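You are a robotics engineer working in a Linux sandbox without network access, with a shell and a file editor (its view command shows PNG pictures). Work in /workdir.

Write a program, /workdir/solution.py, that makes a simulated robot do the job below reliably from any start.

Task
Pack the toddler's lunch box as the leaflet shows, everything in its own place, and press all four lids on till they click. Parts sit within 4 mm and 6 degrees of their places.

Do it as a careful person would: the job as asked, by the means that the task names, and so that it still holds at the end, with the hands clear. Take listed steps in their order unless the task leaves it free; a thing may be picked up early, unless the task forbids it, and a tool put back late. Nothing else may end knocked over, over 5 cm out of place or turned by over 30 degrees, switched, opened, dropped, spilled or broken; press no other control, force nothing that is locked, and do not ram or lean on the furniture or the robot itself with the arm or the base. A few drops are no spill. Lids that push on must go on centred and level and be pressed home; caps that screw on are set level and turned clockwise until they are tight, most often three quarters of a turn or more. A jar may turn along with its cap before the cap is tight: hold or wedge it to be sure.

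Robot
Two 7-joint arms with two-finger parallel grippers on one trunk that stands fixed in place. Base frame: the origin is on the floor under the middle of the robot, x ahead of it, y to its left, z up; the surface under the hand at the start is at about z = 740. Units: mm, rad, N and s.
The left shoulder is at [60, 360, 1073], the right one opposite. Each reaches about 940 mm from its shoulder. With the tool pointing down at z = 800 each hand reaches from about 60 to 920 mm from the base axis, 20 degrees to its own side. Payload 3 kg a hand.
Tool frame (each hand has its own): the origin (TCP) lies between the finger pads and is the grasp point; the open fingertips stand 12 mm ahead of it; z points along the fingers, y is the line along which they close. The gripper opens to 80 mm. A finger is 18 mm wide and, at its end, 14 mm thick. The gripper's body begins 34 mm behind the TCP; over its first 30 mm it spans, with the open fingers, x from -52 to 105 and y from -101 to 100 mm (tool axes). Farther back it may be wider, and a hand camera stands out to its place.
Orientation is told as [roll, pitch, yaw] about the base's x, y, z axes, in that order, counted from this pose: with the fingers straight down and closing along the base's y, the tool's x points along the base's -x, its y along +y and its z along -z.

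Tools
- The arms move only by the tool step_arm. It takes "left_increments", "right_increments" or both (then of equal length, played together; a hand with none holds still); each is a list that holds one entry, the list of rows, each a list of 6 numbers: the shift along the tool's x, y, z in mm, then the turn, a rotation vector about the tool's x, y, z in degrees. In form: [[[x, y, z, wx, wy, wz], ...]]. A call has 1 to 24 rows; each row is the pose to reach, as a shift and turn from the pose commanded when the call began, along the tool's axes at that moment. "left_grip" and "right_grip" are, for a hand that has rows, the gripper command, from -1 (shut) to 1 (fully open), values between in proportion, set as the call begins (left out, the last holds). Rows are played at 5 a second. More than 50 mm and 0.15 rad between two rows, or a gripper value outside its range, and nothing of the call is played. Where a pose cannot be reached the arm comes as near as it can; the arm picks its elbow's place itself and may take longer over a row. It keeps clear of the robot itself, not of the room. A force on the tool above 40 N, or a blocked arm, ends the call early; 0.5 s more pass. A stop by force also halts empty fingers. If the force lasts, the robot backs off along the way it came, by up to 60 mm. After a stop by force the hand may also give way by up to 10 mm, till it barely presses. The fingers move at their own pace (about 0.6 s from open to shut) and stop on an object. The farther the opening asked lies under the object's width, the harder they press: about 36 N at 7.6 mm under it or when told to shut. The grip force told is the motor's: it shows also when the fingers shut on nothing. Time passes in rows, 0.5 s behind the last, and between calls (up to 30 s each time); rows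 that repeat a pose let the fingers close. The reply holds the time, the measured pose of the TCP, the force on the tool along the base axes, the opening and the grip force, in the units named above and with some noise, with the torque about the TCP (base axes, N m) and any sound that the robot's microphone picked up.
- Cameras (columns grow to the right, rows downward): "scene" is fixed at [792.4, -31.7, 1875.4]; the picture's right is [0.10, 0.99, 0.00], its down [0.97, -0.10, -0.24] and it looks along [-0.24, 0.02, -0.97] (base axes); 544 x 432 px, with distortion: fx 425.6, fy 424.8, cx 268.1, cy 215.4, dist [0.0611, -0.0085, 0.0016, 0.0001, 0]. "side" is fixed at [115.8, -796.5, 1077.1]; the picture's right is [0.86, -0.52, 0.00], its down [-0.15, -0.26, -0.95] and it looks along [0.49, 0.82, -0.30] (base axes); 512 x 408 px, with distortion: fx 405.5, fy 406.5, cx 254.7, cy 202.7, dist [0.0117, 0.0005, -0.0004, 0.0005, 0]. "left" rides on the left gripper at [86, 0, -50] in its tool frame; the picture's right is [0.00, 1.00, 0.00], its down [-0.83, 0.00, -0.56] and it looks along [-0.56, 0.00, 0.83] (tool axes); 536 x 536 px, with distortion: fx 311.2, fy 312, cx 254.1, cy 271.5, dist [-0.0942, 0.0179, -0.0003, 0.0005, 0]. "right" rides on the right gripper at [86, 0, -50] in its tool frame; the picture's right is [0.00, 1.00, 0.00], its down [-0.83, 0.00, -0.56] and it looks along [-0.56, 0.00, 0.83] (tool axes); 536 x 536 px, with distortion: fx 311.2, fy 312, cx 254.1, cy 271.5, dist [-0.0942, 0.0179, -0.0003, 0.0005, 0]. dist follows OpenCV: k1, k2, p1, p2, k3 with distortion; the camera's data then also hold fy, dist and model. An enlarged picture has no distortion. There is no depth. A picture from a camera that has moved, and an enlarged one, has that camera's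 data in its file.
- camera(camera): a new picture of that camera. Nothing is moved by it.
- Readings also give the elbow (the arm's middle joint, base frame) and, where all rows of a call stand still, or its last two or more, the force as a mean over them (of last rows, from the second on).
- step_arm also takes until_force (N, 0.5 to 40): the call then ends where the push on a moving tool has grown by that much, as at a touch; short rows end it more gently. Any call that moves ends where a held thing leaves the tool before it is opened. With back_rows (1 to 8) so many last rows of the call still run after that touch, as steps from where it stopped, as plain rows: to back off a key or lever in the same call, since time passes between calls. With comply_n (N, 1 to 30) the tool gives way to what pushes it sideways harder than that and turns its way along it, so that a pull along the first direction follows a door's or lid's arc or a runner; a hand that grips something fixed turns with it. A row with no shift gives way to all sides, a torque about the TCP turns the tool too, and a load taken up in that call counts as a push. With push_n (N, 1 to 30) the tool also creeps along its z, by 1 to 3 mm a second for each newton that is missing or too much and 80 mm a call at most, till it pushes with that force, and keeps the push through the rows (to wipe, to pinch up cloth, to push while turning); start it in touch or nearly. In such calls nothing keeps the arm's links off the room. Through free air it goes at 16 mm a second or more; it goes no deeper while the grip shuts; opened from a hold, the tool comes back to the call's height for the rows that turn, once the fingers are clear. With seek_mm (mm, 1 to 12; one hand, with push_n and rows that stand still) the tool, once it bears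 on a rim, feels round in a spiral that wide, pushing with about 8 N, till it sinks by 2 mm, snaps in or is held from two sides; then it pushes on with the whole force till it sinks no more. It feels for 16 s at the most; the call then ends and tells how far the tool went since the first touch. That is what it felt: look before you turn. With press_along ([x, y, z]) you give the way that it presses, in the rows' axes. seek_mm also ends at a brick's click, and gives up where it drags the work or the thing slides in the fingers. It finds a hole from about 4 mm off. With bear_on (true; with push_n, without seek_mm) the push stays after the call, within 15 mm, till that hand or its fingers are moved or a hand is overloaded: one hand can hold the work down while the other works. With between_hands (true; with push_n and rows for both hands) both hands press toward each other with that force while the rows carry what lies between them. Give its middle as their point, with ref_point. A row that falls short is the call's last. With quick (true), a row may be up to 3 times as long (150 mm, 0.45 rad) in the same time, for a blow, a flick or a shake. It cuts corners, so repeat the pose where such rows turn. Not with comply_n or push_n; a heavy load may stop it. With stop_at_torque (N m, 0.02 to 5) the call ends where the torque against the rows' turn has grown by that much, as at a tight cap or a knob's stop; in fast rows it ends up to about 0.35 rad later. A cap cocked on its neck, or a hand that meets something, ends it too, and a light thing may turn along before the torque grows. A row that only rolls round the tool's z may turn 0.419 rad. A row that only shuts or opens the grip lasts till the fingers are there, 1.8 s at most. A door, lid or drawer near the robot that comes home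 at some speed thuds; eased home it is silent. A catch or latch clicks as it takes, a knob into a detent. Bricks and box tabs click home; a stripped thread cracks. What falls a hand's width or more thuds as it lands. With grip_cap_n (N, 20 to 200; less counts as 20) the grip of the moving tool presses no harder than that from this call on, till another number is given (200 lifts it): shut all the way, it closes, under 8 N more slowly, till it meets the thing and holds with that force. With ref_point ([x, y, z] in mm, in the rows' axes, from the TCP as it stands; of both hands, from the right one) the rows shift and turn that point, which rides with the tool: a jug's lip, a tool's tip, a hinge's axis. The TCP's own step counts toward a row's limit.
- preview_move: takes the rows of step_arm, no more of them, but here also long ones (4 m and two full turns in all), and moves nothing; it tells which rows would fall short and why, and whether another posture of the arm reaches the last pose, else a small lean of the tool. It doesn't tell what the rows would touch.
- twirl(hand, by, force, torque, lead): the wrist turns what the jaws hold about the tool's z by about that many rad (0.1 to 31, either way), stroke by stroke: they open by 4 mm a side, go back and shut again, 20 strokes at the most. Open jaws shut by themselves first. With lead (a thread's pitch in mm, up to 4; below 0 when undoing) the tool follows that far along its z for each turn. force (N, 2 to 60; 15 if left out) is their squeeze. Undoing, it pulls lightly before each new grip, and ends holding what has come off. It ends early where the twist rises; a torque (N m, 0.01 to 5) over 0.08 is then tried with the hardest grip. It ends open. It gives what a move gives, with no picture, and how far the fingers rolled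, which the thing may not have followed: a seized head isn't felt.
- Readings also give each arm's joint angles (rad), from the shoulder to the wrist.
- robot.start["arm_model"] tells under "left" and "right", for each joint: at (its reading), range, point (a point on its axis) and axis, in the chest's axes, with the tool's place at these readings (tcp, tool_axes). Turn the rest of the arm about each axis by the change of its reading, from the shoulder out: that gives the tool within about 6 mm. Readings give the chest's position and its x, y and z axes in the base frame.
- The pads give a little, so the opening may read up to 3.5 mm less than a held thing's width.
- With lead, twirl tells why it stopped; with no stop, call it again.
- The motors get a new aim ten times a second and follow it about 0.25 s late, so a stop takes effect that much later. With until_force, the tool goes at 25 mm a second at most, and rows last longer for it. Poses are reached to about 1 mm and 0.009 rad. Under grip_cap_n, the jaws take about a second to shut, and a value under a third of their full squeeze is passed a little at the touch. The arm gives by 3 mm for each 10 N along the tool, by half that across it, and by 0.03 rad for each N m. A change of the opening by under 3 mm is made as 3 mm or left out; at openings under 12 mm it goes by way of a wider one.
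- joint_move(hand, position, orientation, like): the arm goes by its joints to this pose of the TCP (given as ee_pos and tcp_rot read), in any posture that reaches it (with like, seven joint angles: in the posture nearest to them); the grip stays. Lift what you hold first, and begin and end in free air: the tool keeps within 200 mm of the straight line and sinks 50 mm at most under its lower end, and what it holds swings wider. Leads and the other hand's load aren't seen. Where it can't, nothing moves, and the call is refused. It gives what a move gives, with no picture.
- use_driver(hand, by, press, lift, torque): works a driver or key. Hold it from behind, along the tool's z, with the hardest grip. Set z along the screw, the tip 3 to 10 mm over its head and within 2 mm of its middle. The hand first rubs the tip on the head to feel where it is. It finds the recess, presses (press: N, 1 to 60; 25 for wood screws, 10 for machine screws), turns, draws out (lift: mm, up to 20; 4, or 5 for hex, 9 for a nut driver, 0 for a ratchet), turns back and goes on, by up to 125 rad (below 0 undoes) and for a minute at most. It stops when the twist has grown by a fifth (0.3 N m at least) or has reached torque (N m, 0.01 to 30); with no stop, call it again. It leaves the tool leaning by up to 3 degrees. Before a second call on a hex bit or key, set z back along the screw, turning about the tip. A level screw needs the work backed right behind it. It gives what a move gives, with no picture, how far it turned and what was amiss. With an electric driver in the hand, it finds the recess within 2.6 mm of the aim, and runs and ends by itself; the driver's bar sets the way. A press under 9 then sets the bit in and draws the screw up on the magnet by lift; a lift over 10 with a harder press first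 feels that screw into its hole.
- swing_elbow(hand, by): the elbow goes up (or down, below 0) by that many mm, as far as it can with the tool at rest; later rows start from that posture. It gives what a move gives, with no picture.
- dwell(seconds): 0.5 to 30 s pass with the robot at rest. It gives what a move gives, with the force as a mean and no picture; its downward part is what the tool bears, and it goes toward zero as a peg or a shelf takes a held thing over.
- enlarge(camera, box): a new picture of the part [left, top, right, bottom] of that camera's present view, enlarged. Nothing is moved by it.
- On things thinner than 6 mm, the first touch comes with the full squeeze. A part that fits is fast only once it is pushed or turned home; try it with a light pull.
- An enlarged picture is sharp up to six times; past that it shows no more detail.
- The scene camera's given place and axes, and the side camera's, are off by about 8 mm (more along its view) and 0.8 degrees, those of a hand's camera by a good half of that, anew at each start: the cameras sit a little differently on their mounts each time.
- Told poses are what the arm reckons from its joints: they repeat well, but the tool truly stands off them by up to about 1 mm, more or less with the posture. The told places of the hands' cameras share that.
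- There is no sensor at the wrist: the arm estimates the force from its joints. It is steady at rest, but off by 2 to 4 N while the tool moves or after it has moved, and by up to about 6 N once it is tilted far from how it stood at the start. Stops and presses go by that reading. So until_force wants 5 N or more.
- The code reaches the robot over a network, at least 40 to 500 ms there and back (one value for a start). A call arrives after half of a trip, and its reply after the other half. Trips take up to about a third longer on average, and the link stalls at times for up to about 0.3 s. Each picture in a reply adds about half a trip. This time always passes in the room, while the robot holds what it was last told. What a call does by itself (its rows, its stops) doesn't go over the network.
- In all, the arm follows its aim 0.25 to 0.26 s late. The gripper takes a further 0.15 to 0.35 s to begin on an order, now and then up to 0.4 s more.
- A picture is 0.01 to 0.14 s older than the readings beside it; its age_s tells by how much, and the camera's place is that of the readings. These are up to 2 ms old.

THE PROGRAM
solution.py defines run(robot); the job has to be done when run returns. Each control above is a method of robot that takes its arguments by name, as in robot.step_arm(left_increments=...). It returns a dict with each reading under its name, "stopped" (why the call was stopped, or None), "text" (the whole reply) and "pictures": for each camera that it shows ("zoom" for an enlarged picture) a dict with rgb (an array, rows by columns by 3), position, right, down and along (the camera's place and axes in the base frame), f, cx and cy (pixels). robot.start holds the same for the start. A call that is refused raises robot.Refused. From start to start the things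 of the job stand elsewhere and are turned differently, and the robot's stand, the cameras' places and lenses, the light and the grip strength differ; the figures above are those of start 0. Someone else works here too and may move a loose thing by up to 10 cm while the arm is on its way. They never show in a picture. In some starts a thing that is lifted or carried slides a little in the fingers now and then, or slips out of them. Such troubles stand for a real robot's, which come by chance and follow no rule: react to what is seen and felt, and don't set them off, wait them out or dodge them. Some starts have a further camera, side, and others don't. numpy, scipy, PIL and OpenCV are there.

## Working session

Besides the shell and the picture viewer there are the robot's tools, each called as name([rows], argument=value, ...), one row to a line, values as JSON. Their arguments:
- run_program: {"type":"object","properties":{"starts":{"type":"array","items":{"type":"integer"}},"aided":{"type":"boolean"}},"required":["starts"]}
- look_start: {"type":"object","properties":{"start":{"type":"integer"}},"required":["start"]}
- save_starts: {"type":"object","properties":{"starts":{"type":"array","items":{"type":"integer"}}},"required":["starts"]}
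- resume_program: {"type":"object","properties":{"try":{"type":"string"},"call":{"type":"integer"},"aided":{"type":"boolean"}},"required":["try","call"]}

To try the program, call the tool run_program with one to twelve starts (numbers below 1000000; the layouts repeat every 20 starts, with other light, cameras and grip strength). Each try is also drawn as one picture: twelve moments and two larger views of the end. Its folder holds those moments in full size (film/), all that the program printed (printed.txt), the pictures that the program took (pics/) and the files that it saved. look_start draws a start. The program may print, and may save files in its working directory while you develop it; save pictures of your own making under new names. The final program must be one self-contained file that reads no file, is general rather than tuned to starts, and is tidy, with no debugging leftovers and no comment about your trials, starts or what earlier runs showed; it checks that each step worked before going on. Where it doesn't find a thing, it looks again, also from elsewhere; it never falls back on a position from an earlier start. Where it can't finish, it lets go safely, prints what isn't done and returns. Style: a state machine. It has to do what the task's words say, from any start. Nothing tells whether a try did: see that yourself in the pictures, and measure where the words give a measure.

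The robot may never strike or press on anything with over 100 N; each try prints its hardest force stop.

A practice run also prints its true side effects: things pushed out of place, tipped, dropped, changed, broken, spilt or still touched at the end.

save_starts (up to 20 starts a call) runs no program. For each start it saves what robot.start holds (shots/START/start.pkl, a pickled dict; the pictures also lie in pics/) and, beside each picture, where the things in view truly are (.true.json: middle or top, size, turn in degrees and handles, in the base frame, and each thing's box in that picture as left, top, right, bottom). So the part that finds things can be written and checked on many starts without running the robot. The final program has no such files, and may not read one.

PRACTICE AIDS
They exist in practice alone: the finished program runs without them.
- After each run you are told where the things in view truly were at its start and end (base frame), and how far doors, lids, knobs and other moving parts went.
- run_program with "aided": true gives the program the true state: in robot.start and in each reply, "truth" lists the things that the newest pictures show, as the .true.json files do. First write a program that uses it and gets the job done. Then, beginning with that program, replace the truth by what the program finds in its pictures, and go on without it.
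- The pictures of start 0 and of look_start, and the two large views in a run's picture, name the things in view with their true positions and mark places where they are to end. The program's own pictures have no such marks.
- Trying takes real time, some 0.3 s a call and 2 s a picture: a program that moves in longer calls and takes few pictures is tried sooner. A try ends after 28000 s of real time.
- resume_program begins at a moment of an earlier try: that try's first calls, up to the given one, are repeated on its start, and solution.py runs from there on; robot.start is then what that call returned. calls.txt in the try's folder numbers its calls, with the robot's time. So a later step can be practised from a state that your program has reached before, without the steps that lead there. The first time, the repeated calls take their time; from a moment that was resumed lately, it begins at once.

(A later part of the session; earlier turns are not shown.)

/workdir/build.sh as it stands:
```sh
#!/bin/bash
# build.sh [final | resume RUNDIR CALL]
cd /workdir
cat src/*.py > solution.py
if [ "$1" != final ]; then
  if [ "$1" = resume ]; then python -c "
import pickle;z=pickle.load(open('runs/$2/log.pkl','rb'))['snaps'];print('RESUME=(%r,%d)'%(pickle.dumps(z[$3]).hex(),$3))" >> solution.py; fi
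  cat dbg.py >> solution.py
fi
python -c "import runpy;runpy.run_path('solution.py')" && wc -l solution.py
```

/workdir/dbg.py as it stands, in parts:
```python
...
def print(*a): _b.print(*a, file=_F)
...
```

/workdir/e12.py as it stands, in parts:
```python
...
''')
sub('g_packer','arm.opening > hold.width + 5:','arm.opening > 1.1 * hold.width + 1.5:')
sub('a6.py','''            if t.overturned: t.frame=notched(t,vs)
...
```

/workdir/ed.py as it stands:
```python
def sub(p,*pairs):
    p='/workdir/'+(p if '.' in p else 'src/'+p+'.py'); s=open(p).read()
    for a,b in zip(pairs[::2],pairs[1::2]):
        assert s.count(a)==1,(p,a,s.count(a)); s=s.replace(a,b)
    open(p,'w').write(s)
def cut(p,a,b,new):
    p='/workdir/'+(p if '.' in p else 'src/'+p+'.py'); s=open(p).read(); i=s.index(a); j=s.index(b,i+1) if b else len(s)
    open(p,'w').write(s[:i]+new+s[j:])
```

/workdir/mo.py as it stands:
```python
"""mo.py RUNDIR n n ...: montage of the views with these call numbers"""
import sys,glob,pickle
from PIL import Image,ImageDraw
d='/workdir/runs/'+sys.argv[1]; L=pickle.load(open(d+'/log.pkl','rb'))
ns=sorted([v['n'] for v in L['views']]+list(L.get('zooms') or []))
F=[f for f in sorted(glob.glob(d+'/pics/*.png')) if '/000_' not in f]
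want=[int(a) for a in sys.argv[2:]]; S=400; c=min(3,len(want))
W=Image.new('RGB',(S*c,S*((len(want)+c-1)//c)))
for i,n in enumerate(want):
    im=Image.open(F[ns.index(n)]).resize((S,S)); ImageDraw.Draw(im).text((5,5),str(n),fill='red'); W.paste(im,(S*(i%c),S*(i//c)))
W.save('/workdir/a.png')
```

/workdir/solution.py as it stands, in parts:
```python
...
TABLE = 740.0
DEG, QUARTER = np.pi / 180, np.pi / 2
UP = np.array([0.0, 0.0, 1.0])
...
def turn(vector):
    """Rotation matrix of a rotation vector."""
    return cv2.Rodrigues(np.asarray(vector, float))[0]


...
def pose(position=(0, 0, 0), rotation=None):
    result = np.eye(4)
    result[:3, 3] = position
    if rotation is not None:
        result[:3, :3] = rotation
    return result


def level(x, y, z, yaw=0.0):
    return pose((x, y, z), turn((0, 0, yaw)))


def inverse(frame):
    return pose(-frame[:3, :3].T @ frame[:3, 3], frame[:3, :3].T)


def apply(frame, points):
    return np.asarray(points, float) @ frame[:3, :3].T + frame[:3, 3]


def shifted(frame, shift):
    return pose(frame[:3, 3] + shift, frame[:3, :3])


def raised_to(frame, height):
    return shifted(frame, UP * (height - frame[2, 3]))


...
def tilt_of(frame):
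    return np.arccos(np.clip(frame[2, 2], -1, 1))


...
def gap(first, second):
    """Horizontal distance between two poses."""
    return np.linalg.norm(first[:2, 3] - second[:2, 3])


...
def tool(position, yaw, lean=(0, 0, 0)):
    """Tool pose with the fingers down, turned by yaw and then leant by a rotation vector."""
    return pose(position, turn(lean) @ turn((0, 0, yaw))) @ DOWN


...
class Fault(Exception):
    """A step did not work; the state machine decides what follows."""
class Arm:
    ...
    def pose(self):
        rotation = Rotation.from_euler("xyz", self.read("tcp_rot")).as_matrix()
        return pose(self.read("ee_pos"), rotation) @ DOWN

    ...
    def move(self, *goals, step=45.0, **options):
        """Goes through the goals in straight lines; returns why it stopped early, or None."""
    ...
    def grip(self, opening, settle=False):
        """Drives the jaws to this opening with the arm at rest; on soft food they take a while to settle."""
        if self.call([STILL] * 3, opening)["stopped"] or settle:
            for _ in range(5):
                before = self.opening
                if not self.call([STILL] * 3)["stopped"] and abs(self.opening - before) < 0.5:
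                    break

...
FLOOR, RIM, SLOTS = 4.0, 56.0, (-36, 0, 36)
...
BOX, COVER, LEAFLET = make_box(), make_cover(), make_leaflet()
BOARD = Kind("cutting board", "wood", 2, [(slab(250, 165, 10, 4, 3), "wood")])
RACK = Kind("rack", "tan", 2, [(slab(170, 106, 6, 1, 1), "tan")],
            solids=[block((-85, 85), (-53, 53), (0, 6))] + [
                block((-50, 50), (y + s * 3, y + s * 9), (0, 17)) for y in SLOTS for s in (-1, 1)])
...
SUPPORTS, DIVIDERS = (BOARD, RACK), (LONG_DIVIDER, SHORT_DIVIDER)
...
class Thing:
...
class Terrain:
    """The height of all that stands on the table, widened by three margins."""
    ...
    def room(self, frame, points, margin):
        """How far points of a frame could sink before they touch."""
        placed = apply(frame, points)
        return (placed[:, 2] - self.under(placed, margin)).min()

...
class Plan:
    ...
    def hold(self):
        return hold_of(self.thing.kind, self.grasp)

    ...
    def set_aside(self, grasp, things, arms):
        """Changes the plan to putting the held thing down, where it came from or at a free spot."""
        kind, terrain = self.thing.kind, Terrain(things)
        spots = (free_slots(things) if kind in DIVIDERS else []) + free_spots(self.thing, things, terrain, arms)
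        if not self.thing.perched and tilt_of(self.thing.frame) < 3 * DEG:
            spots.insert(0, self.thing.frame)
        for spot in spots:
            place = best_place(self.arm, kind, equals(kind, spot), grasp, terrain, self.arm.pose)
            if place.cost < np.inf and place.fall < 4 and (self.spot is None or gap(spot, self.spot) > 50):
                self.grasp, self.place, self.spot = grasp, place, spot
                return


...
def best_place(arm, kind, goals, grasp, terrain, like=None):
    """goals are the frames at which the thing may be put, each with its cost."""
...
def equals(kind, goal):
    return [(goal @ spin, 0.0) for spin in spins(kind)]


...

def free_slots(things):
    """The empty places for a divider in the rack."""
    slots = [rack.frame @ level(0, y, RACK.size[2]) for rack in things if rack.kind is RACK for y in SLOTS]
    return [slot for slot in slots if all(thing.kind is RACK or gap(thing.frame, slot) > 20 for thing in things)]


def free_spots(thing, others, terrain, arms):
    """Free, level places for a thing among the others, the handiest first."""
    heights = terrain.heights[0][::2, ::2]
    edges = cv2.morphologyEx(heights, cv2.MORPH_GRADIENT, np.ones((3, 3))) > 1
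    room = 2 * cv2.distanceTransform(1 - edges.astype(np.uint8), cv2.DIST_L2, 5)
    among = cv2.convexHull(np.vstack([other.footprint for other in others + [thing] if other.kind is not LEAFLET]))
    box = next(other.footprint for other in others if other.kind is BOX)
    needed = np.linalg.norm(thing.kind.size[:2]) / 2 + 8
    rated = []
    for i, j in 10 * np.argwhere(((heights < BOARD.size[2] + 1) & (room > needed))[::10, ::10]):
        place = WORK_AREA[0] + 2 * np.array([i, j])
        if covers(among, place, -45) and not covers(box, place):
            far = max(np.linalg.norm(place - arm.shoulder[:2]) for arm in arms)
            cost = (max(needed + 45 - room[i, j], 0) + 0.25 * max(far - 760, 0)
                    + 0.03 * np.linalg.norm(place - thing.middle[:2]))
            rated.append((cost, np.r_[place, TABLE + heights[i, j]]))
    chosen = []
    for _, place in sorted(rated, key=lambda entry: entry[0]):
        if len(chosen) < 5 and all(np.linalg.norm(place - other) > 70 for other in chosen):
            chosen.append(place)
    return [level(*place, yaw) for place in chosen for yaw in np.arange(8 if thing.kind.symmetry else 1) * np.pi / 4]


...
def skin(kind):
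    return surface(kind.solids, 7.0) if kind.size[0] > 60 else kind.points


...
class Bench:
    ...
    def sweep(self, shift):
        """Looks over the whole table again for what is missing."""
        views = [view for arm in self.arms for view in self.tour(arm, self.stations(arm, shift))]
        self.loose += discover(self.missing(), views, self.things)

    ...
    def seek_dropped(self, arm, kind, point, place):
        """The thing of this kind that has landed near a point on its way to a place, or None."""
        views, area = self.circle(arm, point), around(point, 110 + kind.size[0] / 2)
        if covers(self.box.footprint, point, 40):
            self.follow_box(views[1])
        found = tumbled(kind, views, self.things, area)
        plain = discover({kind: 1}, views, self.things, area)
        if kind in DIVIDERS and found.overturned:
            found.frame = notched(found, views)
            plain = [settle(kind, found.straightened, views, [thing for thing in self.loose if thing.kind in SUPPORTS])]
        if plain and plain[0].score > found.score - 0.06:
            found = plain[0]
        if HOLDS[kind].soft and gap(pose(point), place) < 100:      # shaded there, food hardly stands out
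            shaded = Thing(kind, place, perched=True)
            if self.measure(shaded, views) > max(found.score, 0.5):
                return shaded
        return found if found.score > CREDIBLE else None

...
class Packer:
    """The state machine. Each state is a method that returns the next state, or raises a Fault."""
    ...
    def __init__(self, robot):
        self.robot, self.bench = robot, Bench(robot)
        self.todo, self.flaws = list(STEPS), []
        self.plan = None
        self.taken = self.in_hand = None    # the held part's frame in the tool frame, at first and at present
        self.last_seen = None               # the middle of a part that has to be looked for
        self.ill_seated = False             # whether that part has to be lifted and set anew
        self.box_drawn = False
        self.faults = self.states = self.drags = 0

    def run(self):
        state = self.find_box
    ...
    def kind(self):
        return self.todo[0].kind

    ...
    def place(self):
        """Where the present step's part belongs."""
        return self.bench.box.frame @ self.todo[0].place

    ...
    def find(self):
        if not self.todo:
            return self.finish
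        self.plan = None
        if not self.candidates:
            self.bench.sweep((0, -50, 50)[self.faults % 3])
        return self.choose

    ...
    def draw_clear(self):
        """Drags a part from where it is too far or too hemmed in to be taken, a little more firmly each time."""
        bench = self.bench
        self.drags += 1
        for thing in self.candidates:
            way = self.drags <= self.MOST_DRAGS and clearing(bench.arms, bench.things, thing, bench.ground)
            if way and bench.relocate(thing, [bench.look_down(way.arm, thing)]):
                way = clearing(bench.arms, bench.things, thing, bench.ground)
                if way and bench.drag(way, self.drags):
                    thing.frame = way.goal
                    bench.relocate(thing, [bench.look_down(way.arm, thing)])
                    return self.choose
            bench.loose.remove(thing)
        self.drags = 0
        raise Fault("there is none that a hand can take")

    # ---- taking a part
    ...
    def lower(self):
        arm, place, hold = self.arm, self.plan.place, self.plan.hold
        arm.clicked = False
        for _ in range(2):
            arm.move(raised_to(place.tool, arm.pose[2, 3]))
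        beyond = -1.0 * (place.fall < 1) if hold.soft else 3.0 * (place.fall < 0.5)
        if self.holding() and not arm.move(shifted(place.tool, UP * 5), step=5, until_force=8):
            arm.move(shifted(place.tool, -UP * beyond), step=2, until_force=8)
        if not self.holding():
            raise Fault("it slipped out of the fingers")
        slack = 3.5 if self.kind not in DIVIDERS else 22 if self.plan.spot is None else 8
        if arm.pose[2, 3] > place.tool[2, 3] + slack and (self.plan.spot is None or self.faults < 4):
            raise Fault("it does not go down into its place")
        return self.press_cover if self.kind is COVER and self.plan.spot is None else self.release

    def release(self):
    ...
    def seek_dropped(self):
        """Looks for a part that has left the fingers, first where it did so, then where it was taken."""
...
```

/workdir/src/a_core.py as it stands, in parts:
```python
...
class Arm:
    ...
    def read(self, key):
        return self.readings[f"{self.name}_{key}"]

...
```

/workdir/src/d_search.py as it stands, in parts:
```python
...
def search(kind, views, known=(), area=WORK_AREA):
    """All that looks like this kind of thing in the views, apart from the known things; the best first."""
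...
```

```bash
cd /workdir; cut -c1-200 runs/062_start284/dbg.txt | sed -n '/#126 t286/,$p' | head -60; python mo.py 062_start284 87 93 126 >/dev/null
```

```text
FIND short divider #126 t286 cpu38 j3 0.4 0.2
  plan left c59 at[735.8 274.1 757.8] pick t0 c14 o55 l7.1 g(-52,p90) place z977 fall0 VIA [460.   0. 960.]
    relocate short divider v128 s0.44 n27 d[-2.2 -2.5 -8.7] a5.3 err[-2.4 -1.4 -8.9] y-3.9 t85/90
short divider: there is none that a hand can take
RECOVER short divider #128 t293 cpu50 j3 0.3 0.2
FIND short divider #128 t293 cpu50 j3 0.3 0.2
short divider: there is none that a hand can take
RECOVER short divider #145 t339 cpu52 j3 0.1 0.5
FIND short divider #145 t339 cpu52 j3 0.1 0.5
short divider: there is none that a hand can take
RECOVER short divider #163 t374 cpu54 j3 0.2 0.4
FIND short divider #163 t374 cpu54 j3 0.2 0.4
short divider: there is none that a hand can take
RECOVER short divider #181 t410 cpu55 j3 0.4 0.1
FIND short divider #181 t410 cpu55 j3 0.4 0.1
     #192 unwind
short divider: there is none that a hand can take
RECOVER short divider #200 t448 cpu57 j3 0.3 0.0
FIND short divider #200 t448 cpu57 j3 0.3 0.0
  plan left c2 at[724.7 274.3 764.1] pick t0 c1 o23 l0.0 g(-19,p0) place z774 fall0 
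     #220 unwind
    relocate short divider v222 s0.38 n82 d[-3.8  4.2 -0.1] a0.0 err[-15.1   5.5   6. ] y-0.4 t0/90
    relocate short divider v224 s0.40 n164 d[-4.   3.2 -0.2] a0.0 err[-15.3   4.5   6. ] y-0.4 t0/90
    close_in short divider v226 s0.34 n82 d[ 0.3  0.1 -0. ] a0.1 err[-15.1   4.6   6. ] y-0.3 t0/90
short divider: the jaws did not get hold of it
     #235 unwind
Not done: short divider, orange pot, green pot, purple pot, pot lid, pot lid, pot lid, muffin, rice cake, sandwich, rice cake, sandwich, fork, spoon, ice pack, box lid
END #235 t520 cpu60
```

View /workdir/a.png

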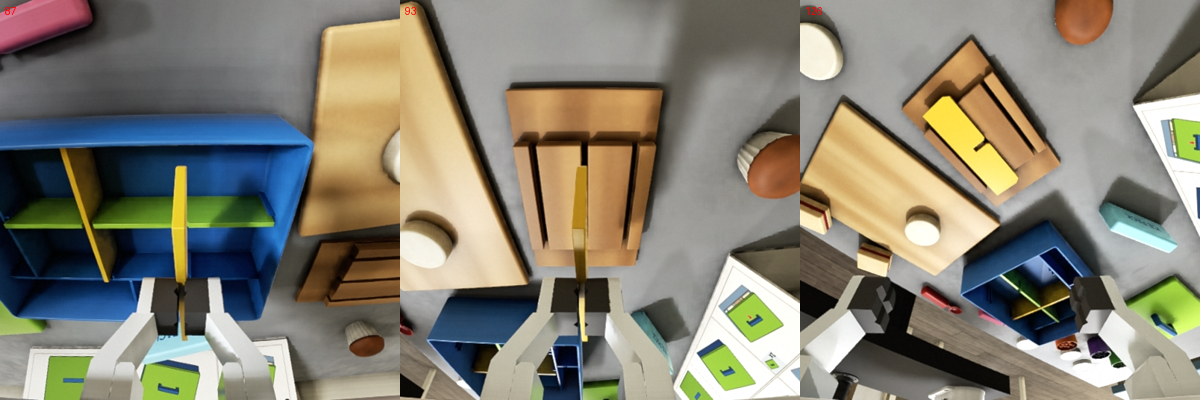

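```bash
cd /workdir; sed -n '/^class Thing/,$p' src/c_vision.py | head -290; grep -n "SEEK" dbg.py
```

```text
class Thing:
    kind: Kind
    frame: np.ndarray
    score: float = 0.0      # the share of its outline that the pictures bear out
    seen: int = 0           # how many outline points were in view
    perched: bool = False   # whether it rests in the box or on another part

    @property
    def middle(self):
        return apply(self.frame, self.kind.middle)

    @property
    def overturned(self):
        """Whether it is a long thing on its side, back or end."""
        return self.kind in LONG and tilt_of(self.frame) > 45 * DEG

    @property
    def roll(self):
        """How far a long thing that lies is rolled over, in whole quarter turns."""
        along, across, up = self.frame[2, :3]
        return QUARTER * round(np.arctan2(across, up) / QUARTER) if self.kind in LONG and abs(along) < 0.8 else 0.0

    @property
    def straightened(self):
        """Its frame without its lean; a round thing that has fallen over keeps that."""
        if not self.kind.symmetry and tilt_of(self.frame) > 35 * DEG:
            return self.frame
        axis = self.frame[:3, abs(self.frame[2, :3]).argmax()]
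        return moved(self.frame, np.r_[0, 0, 0, -lean_of(axis * np.sign(axis[2]))], self.kind.middle)

    @property
    def footprint(self):
        return cv2.convexHull(apply(self.frame, self.kind.points)[:, :2].astype(np.float32))

    @property
    def trust(self):
        """The score, less where little of the outline was in view."""
        return self.score * self.seen / (self.seen + 60)


def fit(kind, frame, views, prior, reaches=(8, 6, 4, 3, 2, 1.5), screens=()):
    """Moves a thing from this frame until its outline lies on the edges in the views.

    prior(frame) gives further residuals that say where the thing can be.
    """
    for reach in reaches:
        sets = [(match(kind, frame, view, reach, screens), view) for view in views]
        edges = np.vstack([found for found, _ in sets])
        if len(edges) < 8:
            return Thing(kind, frame)
        change = adjust(
            lambda c: np.concatenate([misses(found, moved(frame, c, kind.middle), view) for found, view in sets]),
            np.array([0.05] * 3 + [0.001] * 3), 0.3 * edges[:, 8], np.maximum(0.6 * reach / edges[:, 7], 1.2),
            lambda c: prior(moved(frame, c, kind.middle)))
        frame = moved(frame, change, kind.middle)
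    edges = np.vstack([match(kind, frame, view, 2.0, screens) for view in views])
    near = abs(edges[:, 9]) < np.maximum(1.0 / edges[:, 7], 1.2)
    return Thing(kind, frame, float((near * edges[:, 8]).sum() / max(len(edges), 30)), len(edges))


def snugness(thing, views, screens):
    """How closely, from 0 to 1, a thing's outline lies on those of its edges that enlarged views show."""
    edges = np.vstack([match(thing.kind, thing.frame, view, 1.5, screens) for view in views])
    return edges[:, 8] @ np.exp(-(edges[:, 9] * edges[:, 7] / 0.35) ** 2) / (edges[:, 8].sum() + 1)


def resting(kind, start, height=0.3, lean=0.001):
    """Prior for a thing that keeps the height and the lean of its start, within these slacks."""
    level_of = apply(start, kind.middle)[2]
    return lambda frame: np.r_[(apply(frame, kind.middle)[2] - level_of) / height, (frame[2, :3] - start[2, :3]) / lean]


def close_to(start, about, slacks, axes=np.eye(3)):
    """Prior for a thing near its start; slacks are for the shifts of a point and the turns, along these axes."""
    def prior(frame):
        shift = apply(frame, about) - apply(start, about)
        return np.r_[shift @ axes, turn_vector(frame[:3, :3] @ start[:3, :3].T) @ axes] / slacks
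    return prior


def facing(box_frame, views):
    """The box's frame the right way round: its outline is the same both ways, but not its partitions."""
    def evidence(frame):
        total = 0.0
        for view, partition in product(views, PARTITIONS[:2]):
            low, high = partition.min(0), partition.max(0)
            across = np.eye(3)[np.argmin(high - low)]
            middle, along = (low + high) / 2 + UP * high[2] / 2, (high - low) * (1 - across - UP)
            line = middle + np.linspace(-0.4, 0.4, 25)[:, None] * along
            points = apply(frame, line[:, None] + np.arange(-4, 5)[:, None] * across)
            if view.sees(points[:, 4]).all():
                light = view.sample(view.image, view.project(points.reshape(-1, 3))[0].reshape(25, 9, 2)).sum(2)
                total += abs(np.median(np.diff(np.log(light + 15)), axis=0)).sum()
        return total

    return max((box_frame, box_frame @ level(0, 0, 0, np.pi)), key=evidence)


def notched(divider, views):
    """A fallen divider's frame the right way round: its outline is much the same both ways, but not its notches."""
    kind = divider.kind

    def filled(frame):
        return sum(view.sample(view.contrast(kind.colour), view.project(apply(frame, NOTCHES[kind]))[0][None]).sum()
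                   for view in views)

    return min((divider.frame, rolled(divider.frame, kind, np.pi)), key=filled)


def calibrate(views, box_frame):
    """The error of a hand camera's told pose, and the fitted box, from views of the box."""
    mount = np.zeros(6)
    spread = np.array([5, 5, 5, 0.01, 0.01, 0.01])

    def placed(change):
        for view in views:
            view.remount(mount + change[:6])
        return moved(box_frame, np.r_[change[6:8], 0, 0, 0, change[8]], np.zeros(3))

    def residuals(change):
        frame = placed(change)
        return np.concatenate([misses(found, frame, view) for found, view in sets])

    box_frame = placed(np.zeros(9))
    for reach in (14, 10, 6, 4, 3, 2, 2):
        sets = [(match(BOX, box_frame, view, reach), view) for view in views]
        edges = np.vstack([found for found, _ in sets])
        change = adjust(residuals, np.array([0.05] * 3 + [2e-4] * 3 + [0.05, 0.05, 5e-4]), 0.3 * edges[:, 8],
                        np.maximum(0.6 * reach / edges[:, 7], 1.0), lambda c: (mount + c[:6]) / spread)
        box_frame = placed(change)
        mount = mount + change[:6]
    return mount, fit(BOX, box_frame, views, None, reaches=())


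def table_colour(views):
    """The colour cast of a camera: the tint of the grey table top in its pictures."""
    tints = []
    for view in views:
        pixels = view.raw[:int(0.6 * view.limit[1]):4, ::4].reshape(-1, 3).astype(float)
        top = pixels.max(1)
        grey = (np.ptp(pixels, axis=1) < 0.35 * top) & (top > 60) & (top < 190)
        tints.append(pixels[grey] / pixels[grey].mean(1, keepdims=True))
    return np.median(np.vstack(tints), axis=0)
74:        if name == 'seek_dropped': print('  SEEK', [(t.middle, 's%.2f'%t.score, t.perched, _err(t.kind, t.frame)) for t in s.bench.things if t.kind is s.kind], r.__name__)
```

```bash
cd /workdir; python - <<'E'
import glob,re,collections
rows=[]
for d in sorted(glob.glob('runs/0[3-6][0-9]_*')):
    try: t=open(d+'/dbg.txt').read()
    except: continue
    for seg in t.split('FIND ')[1:]:
        if not seg.split(' #')[0].endswith('divider'): continue
        g=re.search(r'grasp #\d+ w([\d.]+)/([\d.]+)',seg)
        h=re.search(r'load_in_hand \w+ divider v\d+ s(\S+) n\d+ d\[(.*?)\] a(\S+) err\[(.*?)\] y\S+ t(\d+)/(\d+)',seg)
        l=re.search(r'(?:lower #\d+ d\[(.*?)\]|F\[.*?\]) w([\d.]+)/',seg)
        if g and h and l and float(g[1])<6:
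            z=float(h[4].split()[2])-float(h[2].split()[2])
            rows.append((round(z,1),int(h[6]),float(g[1]),float(l[2]),float(h[1]),seg[:5],d[5:], 'FAIL' if 'does not go' in seg else l[1] and l[1].split()[2]))
print(len(rows),collections.Counter((r[2],r[3]) for r in rows if abs(r[0])<3))
for r in sorted(rows)[::-1]:
    if abs(r[0])>=3 or r[1]>2 or r[-1]=='FAIL': print(r)
E
```

```text
389 Counter({(3.4, 3.4): 116, (3.5, 3.5): 66, (3.2, 3.2): 55, (3.6, 3.6): 54, (3.3, 3.3): 43, (3.1, 3.1): 12, (3.7, 3.7): 7, (3.5, 3.2): 4, (3.0, 3.0): 3, (3.4, 3.2): 2, (3.4, 3.6): 2, (3.3, 3.0): 2, (3.6, 3.1): 1, (3.2, 3.0): 1, (3.5, 3.6): 1, (3.6, 3.2): 1, (3.3, 3.6): 1, (3.6, 3.4): 1, (3.4, 3.5): 1, (3.6, 3.5): 1, (3.4, 3.0): 1})Traceback (most recent call last):
  File "<stdin>", line 15, in <module>
TypeError: '<' not supported between instances of 'NoneType' and 'str'
```

```bash
cd /workdir; cat > b3.py <<'E'
import glob,re,collections
rows=[]
for d in sorted(glob.glob('runs/0[3-6][0-9]_*')):
    try: t=open(d+'/dbg.txt').read()
    except: continue
    for seg in t.split('FIND ')[1:]:
        if not seg.split(' #')[0].endswith('divider'): continue
        g=re.search(r'grasp #\d+ w([\d.]+)/([\d.]+)',seg)
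        h=re.search(r'load_in_hand \w+ divider v\d+ s(\S+) n\d+ d\[(.*?)\] a(\S+) err\[(.*?)\] y\S+ t(\d+)/(\d+)',seg)
        l=re.search(r'(?:lower #\d+ d\[(.*?)\]|F\[.*?\]) w([\d.]+)/',seg)
        if g and h and l and float(g[1])<6:
            z=float(h[4].split()[2])-float(h[2].split()[2])
            rows.append((round(z,1),int(h[6]),float(g[1]),float(l[2]),float(h[1]),seg[:5],d[5:], 'FAIL' if 'does not go' in seg else str(l[1] and l[1].split()[2])))
for r in sorted(rows)[::-1]:
    if abs(r[0])>=3 or r[1]>2 or r[-1]=='FAIL': print(*r)
E
python b3.py
```

```text
20.5 11 3.5 2.8 0.64 short 062_start284 FAIL
15.8 2 3.4 2.9 0.82 long  059_start244 None
15.0 14 3.3 3.0 0.67 short 059_start243 None
11.4 19 3.5 3.5 0.55 short 037_start121 None
9.6 0 3.2 2.9 0.58 long  044_start142 FAIL
7.8 0 3.4 3.2 0.87 long  056_start193 None
7.4 11 3.2 3.1 0.68 short 040_start141 FAIL
5.3 0 3.2 3.2 0.83 long  055_start184 None
4.7 9 3.4 3.4 1.0 short 058_start221 FAIL
4.0 5 3.2 3.2 0.97 short 047_start204 None
3.8 5 3.4 3.4 0.97 short 031_start71 None
3.5 5 3.4 3.4 0.87 short 036_start91 None
2.7 4 3.1 3.1 0.94 short 040_start128 None
2.6 4 3.1 3.1 0.99 short 061_start269 None
2.1 3 3.4 3.4 0.96 short 036_start95 None
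2.0 3 3.3 3.3 0.9 short 031_start133 1.
0.9 0 3.4 3.4 0.58 long  053_start177 FAIL
0.7 1 3.4 3.4 0.53 long  054_start177 FAIL
0.2 0 3.4 3.4 0.82 short 061_start266 FAIL
-0.4 0 3.2 3.2 0.8 short 031_start80 FAIL
-1.3 1 3.5 3.2 0.93 short 054_start182 FAIL
-2.6 5 3.5 3.5 0.91 short 054_start177 None
-8.8 0 3.7 3.7 0.5 short 050_start165 -2.9
-9.2 1 3.5 3.5 0.51 short 054_start182 None
```

```bash
cd /workdir; cp -r src bak/src_0345; python - <<'E'
from ed import sub
sub('e_plan', '''        spots = (free_slots(things) if kind in DIVIDERS else []) + free_spots(self.thing, things, terrain, arms)
        if not self.thing.perched and tilt_of(self.thing.frame) < 3 * DEG:
''', '''        spots = free_spots(self.thing, things, terrain, arms)
        if kind not in DIVIDERS and not self.thing.perched and tilt_of(self.thing.frame) < 3 * DEG:
''')
sub('e_plan', '''def free_slots(things):
    """The empty places for a divider in the rack."""
    slots = [rack.frame @ level(0, y, RACK.size[2]) for rack in things if rack.kind is RACK for y in SLOTS]
    return [slot for slot in slots if all(thing.kind is RACK or gap(thing.frame, slot) > 20 for thing in things)]


''', '')
sub('e_plan', '''    needed = np.linalg.norm(thing.kind.size[:2]) / 2 + 8
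''', '''    needed = 45 if thing.kind in DIVIDERS else np.linalg.norm(thing.kind.size[:2]) / 2 + 8
''')
sub('e_plan', '''    return [level(*place, yaw) for place in chosen for yaw in np.arange(8 if thing.kind.symmetry else 1) * np.pi / 4]
''', '''    spots = [level(*place, yaw) for place in chosen for yaw in np.arange(8 if thing.kind.symmetry else 1) * np.pi / 4]
    return [spot for spot in spots if terrain.room(spot, skin(thing.kind), Terrain.TIGHT) > -1.5]
''')
sub('f_bench', '''            found = plain[0]
''', '''            found = plain[0]
            found.perched = apply(found.frame, kind.points)[:, 2].min() > TABLE + BOARD.size[2] + 3
''')
sub('g_packer', '''        slack = 3.5 if self.kind not in DIVIDERS else 22 if self.plan.spot is None else 8
        if arm.pose[2, 3] > place.tool[2, 3] + slack and (self.plan.spot is None or self.faults < 4):
            raise Fault("it does not go down into its place")
        return self.press_cover if self.kind is COVER and self.plan.spot is None else self.release
''', '''        if self.kind in DIVIDERS and self.plan.spot is not None:
            return self.regrip
        slack = 22 if self.kind in DIVIDERS else 3.5
        if arm.pose[2, 3] > place.tool[2, 3] + slack and (self.plan.spot is None or self.faults < 4):
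            raise Fault("it does not go down into its place")
        return self.press_cover if self.kind is COVER and self.plan.spot is None else self.release

    def regrip(self):
        """Takes a new hold of a divider that stands on the table between the fingers, since it may have slid in them."""
        plan, arm = self.plan, self.arm
        stand = raised_to(Thing(self.kind, arm.pose @ self.in_hand).straightened, plan.spot[2, 3])
        plan.grasp, plan.spot, self.in_hand = inverse(self.taken), None, self.taken
        plan.place = best_place(arm, self.kind, equals(self.kind, self.goal), plan.grasp, Terrain(self.bench.things))
        arm.grip(plan.hold.release)
        arm.move(stand @ plan.grasp, step=5, until_force=7)
        arm.grip(plan.hold.squeeze)
        return self.carry
''')
sub('g_packer', '''        if not self.candidates:
            self.bench.sweep((0, -50, 50)[self.faults % 3])
''', '''        if not self.candidates and self.last_seen is not None and self.faults % 2:
            arm = min(bench.arms, key=lambda arm: np.linalg.norm(arm.shoulder - self.last_seen))
            bench.loose += filter(None, [bench.seek_dropped(arm, self.kind, self.last_seen, self.goal)])
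        if not self.candidates:
            bench.sweep((0, -50, 50)[self.faults % 3])
''')
sub('g_packer', '''        self.plan = None
        if not self.candidates and''', '''        bench, self.plan = self.bench, None
        if not self.candidates and''')
sub('g_packer', '''            bench.loose.remove(thing)
        self.drags = 0
''', '''            bench.loose.remove(thing)
            self.last_seen = thing.middle
        self.drags = 0
''')
sub('g_packer', '''        self.faults = self.states = self.drags = 0
        for arm''', '''        self.faults = self.states = self.drags = 0
        self.last_seen = None
        for arm''')
E
cat hk_div.txt; cat > hk_slide.txt <<'E'
ONLY=3
PRE='''
import random
rnd=random.Random(int(P.robot.start['left_ee_pos'][0]*10))
_carry=Packer.carry; _lower=Packer.lower; done=[]; failed=[]
def carry(s):
    if len(s.todo) not in done and s.plan.spot is None:
        done.append(len(s.todo)); a=s.arm
        up,sw=rnd.uniform(9,15),rnd.uniform(-13,13)
        print('emulated slide',up,sw)
        a.grip(16); a.move(shifted(a.pose,UP*up)@pose(rotation=turn((0,sw*DEG,0))),step=5); a.grip(0)
    return _carry(s)
def lower(s):
    if len(s.todo) not in failed and s.plan.spot is None:
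        failed.append(len(s.todo)); raise Fault('emulated miss')
    return _lower(s)
Packer.carry=carry; Packer.lower=lower
'''
E
grep -n "lower\|release" dbg.py | head; ./build.sh; cat hk_slide.txt >> solution.py
```

```text
ONLY=3
PRE='''
import random
rnd=random.Random(int(P.robot.start['left_ee_pos'][0]*10))
fracs={k:rnd.uniform(0.03,0.55) for k in (3,2,1)}
_carry=Packer.carry; done=[]
def carry(s):
    if len(s.todo) not in done:
        done.append(len(s.todo)); a=s.arm; frac=fracs[len(s.todo)]
        b.rise(a,s.load)
        corners=route(a, shifted(s.plan.place.tool,UP*12), a.opening, s.load, Terrain(b.things,RIM))
        fr=a.line(a.pose,corners[0],20)+a.line(corners[0],corners[-2],20); k=int(frac*len(fr))
        a.move(fr[k]); a.move(fr[min(k+5,len(fr)-1)],opening=14,step=30); a.grip(0)
        raise Fault('emulated drop %.2f at %s'%(frac,a.pose[:3,3]))
    return _carry(s)
Packer.carry=carry
'''
78:        if name == 'lower': print('    lower #%d d%s w%.1f/%.1f' % (_S['n'], p.arm.pose[:3,3]-p.place.tool[:3,3], p.arm.opening, p.arm.read('grip_force')))
2260 solution.py
```

run_program(starts=[300,301,302,303,304,308], aided=true)

```text
start 300: the program ran to its end; ended at 302 s after 147 calls; force stops 0; side effects: none; picture: runs/063_start300/film.png
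truly, at the start (base frame, mm): lunch box middle [645.0, 50.0, 768.0], turned -90.0 degrees; long divider middle [792.0, 332.0, 764.0], turned -90.0 degrees; short divider middle [720.0, 332.0, 764.0], turned -90.0 degrees; short divider middle [756.0, 332.0, 764.0], turned -90.0 degrees; purple snack pot middle [623.0, -436.0, 759.0], turned -27.0 degrees; green snack pot middle [502.0, -125.0, 759.0], turned -134.0 degrees; orange snack pot middle [596.0, -131.0, 759.0], turned 84.0 degrees; sandwich square middle [634.0, 326.0, 761.0], turned 79.0 degrees; rice cake middle [474.0, 323.0, 748.0], turned 3.0 degrees; sandwich square middle [820.0, 151.0, 751.0], turned -89.0 degrees; rice cake middle [937.0, 374.0, 748.0], turned -171.0 degrees; mini muffin middle [637.0, 507.0, 765.0], turned 100.0 degrees; ice pack middle [828.0, 42.0, 763.0], turned 57.0 degrees; chunky spoon middle [485.0, 190.0, 748.0], turned -11.0 degrees; chunky fork middle [498.0, 59.0, 748.0], turned 54.0 degrees; snack pot lid middle [518.0, -432.0, 745.0], turned -78.0 degrees
truly, at the end (base frame, mm): lunch box middle [646.0, 49.0, 768.0], turned -90.0 degrees; long divider middle [628.0, 63.0, 762.0], turned -90.0 degrees; short divider middle [629.0, 29.0, 762.0], turned 0.0 degrees; short divider middle [628.0, 98.0, 762.0], turned 0.0 degrees; purple snack pot middle [623.0, -436.0, 759.0], turned -27.0 degrees; green snack pot middle [502.0, -125.0, 759.0], turned -134.0 degrees; orange snack pot middle [596.0, -131.0, 759.0], turned 84.0 degrees; sandwich square middle [634.0, 326.0, 761.0], turned 79.0 degrees; rice cake middle [474.0, 323.0, 748.0], turned 3.0 degrees; sandwich square middle [820.0, 151.0, 751.0], turned -89.0 degrees; rice cake middle [937.0, 374.0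, 748.0], turned -171.0 degrees; mini muffin middle [637.0, 507.0, 765.0], turned 100.0 degrees; ice pack middle [828.0, 42.0, 763.0], turned 57.0 degrees; chunky spoon middle [485.0, 190.0, 748.0], turned -11.0 degrees; chunky fork middle [498.0, 59.0, 748.0], turned 54.0 degrees; snack pot lid middle [518.0, -432.0, 745.0], turned -78.0 degrees

start 301: the program ran to its end; ended at 313 s after 148 calls; force stops 0; side effects: none; picture: runs/063_start301/film.png
truly, at the start (base frame, mm): lunch box middle [695.0, -50.0, 768.0], turned -90.0 degrees; long divider middle [867.0, 199.0, 764.0], turned -106.0 degrees; short divider middle [798.0, 219.0, 764.0], turned -106.0 degrees; short divider middle [832.0, 209.0, 764.0], turned -106.0 degrees; purple snack pot middle [539.0, -540.0, 759.0], turned -179.0 degrees; green snack pot middle [835.0, -196.0, 759.0], turned 104.0 degrees; orange snack pot middle [663.0, -268.0, 759.0], turned 121.0 degrees; sandwich square middle [712.0, 427.0, 751.0], turned 60.0 degrees; rice cake middle [565.0, 125.0, 758.0], turned 150.0 degrees; sandwich square middle [589.0, 379.0, 758.0], turned -144.0 degrees; rice cake middle [578.0, 242.0, 758.0], turned -120.0 degrees; mini muffin middle [655.0, 239.0, 770.0], turned -88.0 degrees; ice pack middle [855.0, 24.0, 763.0], turned 176.0 degrees; chunky spoon middle [538.0, 13.0, 748.0], turned 91.0 degrees; chunky fork middle [543.0, -129.0, 748.0], turned 132.0 degrees; snack pot lid middle [546.0, -259.0, 745.0], turned -91.0 degrees
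truly, at the end (base frame, mm): lunch box middle [696.0, -50.0, 768.0], turned -90.0 degrees; long divider middle [678.0, -36.0, 762.0], turned -90.0 degrees; short divider middle [678.0, -70.0, 762.0], turned 0.0 degrees; short divider middle [678.0, -1.0, 762.0], turned 0.0 degrees; purple snack pot middle [539.0, -540.0, 759.0], turned -179.0 degrees; green snack pot middle [835.0, -196.0, 759.0], turned 104.0 degrees; orange snack pot middle [663.0, -268.0, 759.0], turned 121.0 degrees; sandwich square middle [712.0, 427.0, 751.0], turned 60.0 degrees; rice cake middle [565.0, 125.0, 758.0], turned 150.0 degrees; sandwich square middle [589.0, 379.0, 758.0], turned -144.0 degrees; rice cake middle [578.0, 242.0, 758.0], turned -120.0 degrees; mini muffin middle [655.0, 239.0, 770.0], turned -88.0 degrees; ice pack middle [855.0, 24.0, 763.0], turned 176.0 degrees; chunky spoon middle [538.0, 13.0, 748.0], turned 91.0 degrees; chunky fork middle [543.0, -129.0, 748.0], turned 132.0 degrees; snack pot lid middle [546.0, -259.0, 745.0], turned -91.0 degrees

start 302: the program ran to its end; ended at 309 s after 146 calls; force stops 0; side effects: none; picture: runs/063_start302/film.png
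truly, at the start (base frame, mm): lunch box middle [709.0, -116.0, 768.0], turned -83.0 degrees; long divider middle [796.0, 190.0, 764.0], turned -90.0 degrees; short divider middle [724.0, 190.0, 764.0], turned -90.0 degrees; short divider middle [760.0, 190.0, 764.0], turned -90.0 degrees; purple snack pot middle [581.0, -411.0, 759.0], turned 105.0 degrees; green snack pot middle [559.0, -571.0, 759.0], turned -133.0 degrees; orange snack pot middle [592.0, -299.0, 759.0], turned -82.0 degrees; sandwich square middle [632.0, 90.0, 759.0], turned 160.0 degrees; rice cake middle [437.0, 232.0, 748.0], turned -138.0 degrees; sandwich square middle [657.0, 365.0, 757.0], turned -98.0 degrees; rice cake middle [873.0, 170.0, 748.0], turned -147.0 degrees; mini muffin middle [530.0, 170.0, 770.0], turned -127.0 degrees; ice pack middle [782.0, 63.0, 763.0], turned 179.0 degrees; chunky spoon middle [527.0, -114.0, 748.0], turned 139.0 degrees; chunky fork middle [507.0, -206.0, 748.0], turned 16.0 degrees; snack pot lid middle [496.0, -288.0, 745.0], turned 75.0 degrees
truly, at the end (base frame, mm): lunch box middle [710.0, -116.0, 768.0], turned -83.0 degrees; long divider middle [691.0, -105.0, 762.0], turned -83.0 degrees; short divider middle [695.0, -138.0, 762.0], turned 7.0 degrees; short divider middle [687.0, -70.0, 762.0], turned 7.0 degrees; purple snack pot middle [581.0, -411.0, 759.0], turned 105.0 degrees; green snack pot middle [559.0, -571.0, 759.0], turned -133.0 degrees; orange snack pot middle [592.0, -299.0, 759.0], turned -82.0 degrees; sandwich square middle [632.0, 90.0, 759.0], turned 160.0 degrees; rice cake middle [437.0, 232.0, 748.0], turned -138.0 degrees; sandwich square middle [657.0, 365.0, 757.0], turned -98.0 degrees; rice cake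 middle [873.0, 170.0, 748.0], turned -147.0 degrees; mini muffin middle [530.0, 170.0, 770.0], turned -127.0 degrees; ice pack middle [782.0, 63.0, 763.0], turned 179.0 degrees; chunky spoon middle [527.0, -114.0, 748.0], turned 139.0 degrees; chunky fork middle [507.0, -206.0, 748.0], turned 16.0 degrees; snack pot lid middle [496.0, -288.0, 745.0], turned 75.0 degrees

start 303: the program ran to its end; ended at 398 s after 183 calls; force stops 0; side effects: none; picture: runs/063_start303/film.png
truly, at the start (base frame, mm): lunch box middle [645.0, -50.0, 768.0], turned -90.0 degrees; long divider middle [845.0, 220.0, 764.0], turned -89.0 degrees; short divider middle [773.0, 218.0, 764.0], turned -89.0 degrees; short divider middle [809.0, 219.0, 764.0], turned -89.0 degrees; purple snack pot middle [508.0, -259.0, 759.0], turned -78.0 degrees; green snack pot middle [559.0, -379.0, 759.0], turned -61.0 degrees; orange snack pot middle [597.0, -272.0, 759.0], turned -96.0 degrees; sandwich square middle [605.0, 449.0, 751.0], turned 128.0 degrees; rice cake middle [491.0, 172.0, 754.0], turned 69.0 degrees; sandwich square middle [488.0, 98.0, 756.0], turned -172.0 degrees; rice cake middle [593.0, 257.0, 758.0], turned 103.0 degrees; mini muffin middle [472.0, 272.0, 762.0], turned 46.0 degrees; ice pack middle [825.0, 57.0, 763.0], turned -2.0 degrees; chunky spoon middle [482.0, -19.0, 748.0], turned -40.0 degrees; chunky fork middle [513.0, -135.0, 748.0], turned -85.0 degrees; snack pot lid middle [818.0, -102.0, 745.0], turned -143.0 degrees
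truly, at the end (base frame, mm): lunch box middle [628.0, -46.0, 768.0], turned -89.0 degrees; long divider middle [633.0, -30.0, 759.0], turned -97.0 degrees; short divider middle [772.0, 218.0, 764.0], turned -89.0 degrees; short divider middle [808.0, 219.0, 764.0], turned -89.0 degrees; purple snack pot middle [508.0, -259.0, 759.0], turned -78.0 degrees; green snack pot middle [559.0, -379.0, 759.0], turned -61.0 degrees; orange snack pot middle [597.0, -272.0, 759.0], turned -96.0 degrees; sandwich square middle [605.0, 449.0, 751.0], turned 128.0 degrees; rice cake middle [491.0, 172.0, 754.0], turned 69.0 degrees; sandwich square middle [488.0, 98.0, 756.0], turned -172.0 degrees; rice cake middle [593.0, 257.0, 758.0], turned 103.0 degrees; mini muffin middle [472.0, 272.0, 762.0], turned 46.0 degrees; ice pack middle [825.0, 57.0, 763.0], turned -2.0 degrees; chunky spoon middle [482.0, -19.0, 748.0], turned -40.0 degrees; chunky fork middle [513.0, -135.0, 748.0], turned -85.0 degrees; snack pot lid middle [818.0, -102.0, 745.0], turned -143.0 degrees

start 304: the program ran to its end; ended at 282 s after 143 calls; force stops 0; side effects: none; picture: runs/063_start304/film.png
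truly, at the start (base frame, mm): lunch box middle [644.0, 8.0, 768.0], turned -94.0 degrees; long divider middle [791.0, 270.0, 764.0], turned -93.0 degrees; short divider middle [719.0, 274.0, 764.0], turned -93.0 degrees; short divider middle [755.0, 272.0, 764.0], turned -93.0 degrees; purple snack pot middle [604.0, -299.0, 759.0], turned 125.0 degrees; green snack pot middle [614.0, -403.0, 759.0], turned -75.0 degrees; orange snack pot middle [573.0, -189.0, 759.0], turned 66.0 degrees; sandwich square middle [497.0, 367.0, 760.0], turned -69.0 degrees; rice cake middle [596.0, 237.0, 758.0], turned -46.0 degrees; sandwich square middle [481.0, 250.0, 756.0], turned -66.0 degrees; rice cake middle [688.0, 456.0, 748.0], turned -180.0 degrees; mini muffin middle [895.0, 303.0, 760.0], turned 145.0 degrees; ice pack middle [830.0, 33.0, 763.0], turned -66.0 degrees; chunky spoon middle [466.0, 90.0, 748.0], turned -95.0 degrees; chunky fork middle [504.0, -35.0, 748.0], turned -82.0 degrees; snack pot lid middle [480.0, -172.0, 745.0], turned 180.0 degrees
truly, at the end (base frame, mm): lunch box middle [644.0, 7.0, 768.0], turned -94.0 degrees; long divider middle [627.0, 22.0, 762.0], turned -94.0 degrees; short divider middle [630.0, 56.0, 762.0], turned -4.0 degrees; short divider middle [626.0, -13.0, 762.0], turned -4.0 degrees; purple snack pot middle [604.0, -299.0, 759.0], turned 125.0 degrees; green snack pot middle [614.0, -403.0, 759.0], turned -75.0 degrees; orange snack pot middle [573.0, -189.0, 759.0], turned 66.0 degrees; sandwich square middle [497.0, 367.0, 760.0], turned -69.0 degrees; rice cake middle [596.0, 237.0, 758.0], turned -46.0 degrees; sandwich square middle [481.0, 250.0, 756.0], turned -66.0 degrees; rice cake middle [688.0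, 456.0, 748.0], turned -180.0 degrees; mini muffin middle [895.0, 303.0, 760.0], turned 145.0 degrees; ice pack middle [830.0, 33.0, 763.0], turned -66.0 degrees; chunky spoon middle [466.0, 90.0, 748.0], turned -95.0 degrees; chunky fork middle [504.0, -35.0, 748.0], turned -82.0 degrees; snack pot lid middle [480.0, -172.0, 745.0], turned 180.0 degrees

start 308: the program ran to its end; ended at 312 s after 144 calls; force stops 0; side effects: none; picture: runs/063_start308/film.png
truly, at the start (base frame, mm): lunch box middle [524.0, 63.0, 768.0], turned -87.0 degrees; long divider middle [635.0, 296.0, 764.0], turned -89.0 degrees; short divider middle [563.0, 295.0, 764.0], turned -89.0 degrees; short divider middle [599.0, 295.0, 764.0], turned -89.0 degrees; purple snack pot middle [448.0, -260.0, 759.0], turned -93.0 degrees; green snack pot middle [450.0, -339.0, 759.0], turned -14.0 degrees; orange snack pot middle [462.0, -127.0, 759.0], turned -80.0 degrees; sandwich square middle [396.0, 476.0, 760.0], turned -170.0 degrees; rice cake middle [803.0, 373.0, 748.0], turned -135.0 degrees; sandwich square middle [426.0, 372.0, 761.0], turned -147.0 degrees; rice cake middle [583.0, 519.0, 748.0], turned -2.0 degrees; mini muffin middle [327.0, 277.0, 760.0], turned 101.0 degrees; ice pack middle [663.0, 54.0, 763.0], turned -103.0 degrees; chunky spoon middle [364.0, 117.0, 748.0], turned 88.0 degrees; chunky fork middle [317.0, -16.0, 748.0], turned -85.0 degrees; snack pot lid middle [346.0, -143.0, 745.0], turned -100.0 degrees
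truly, at the end (base frame, mm): lunch box middle [524.0, 63.0, 768.0], turned -86.0 degrees; long divider middle [505.0, 76.0, 762.0], turned -86.0 degrees; short divider middle [508.0, 41.0, 762.0], turned 4.0 degrees; short divider middle [503.0, 110.0, 762.0], turned 4.0 degrees; purple snack pot middle [448.0, -260.0, 759.0], turned -93.0 degrees; green snack pot middle [450.0, -339.0, 759.0], turned -14.0 degrees; orange snack pot middle [462.0, -127.0, 759.0], turned -80.0 degrees; sandwich square middle [396.0, 476.0, 759.0], turned -170.0 degrees; rice cake middle [803.0, 373.0, 748.0], turned -135.0 degrees; sandwich square middle [426.0, 372.0, 761.0], turned -147.0 degrees; rice cake middle [583.0, 519.0, 748.0], turned -2.0 degrees; mini muffin middle [327.0, 277.0, 760.0], turned 101.0 degrees; ice pack middle [663.0, 54.0, 763.0], turned -103.0 degrees; chunky spoon middle [364.0, 117.0, 748.0], turned 88.0 degrees; chunky fork middle [317.0, -16.0, 748.0], turned -85.0 degrees; snack pot lid middle [346.0, -143.0, 745.0], turned -100.0 degrees
```

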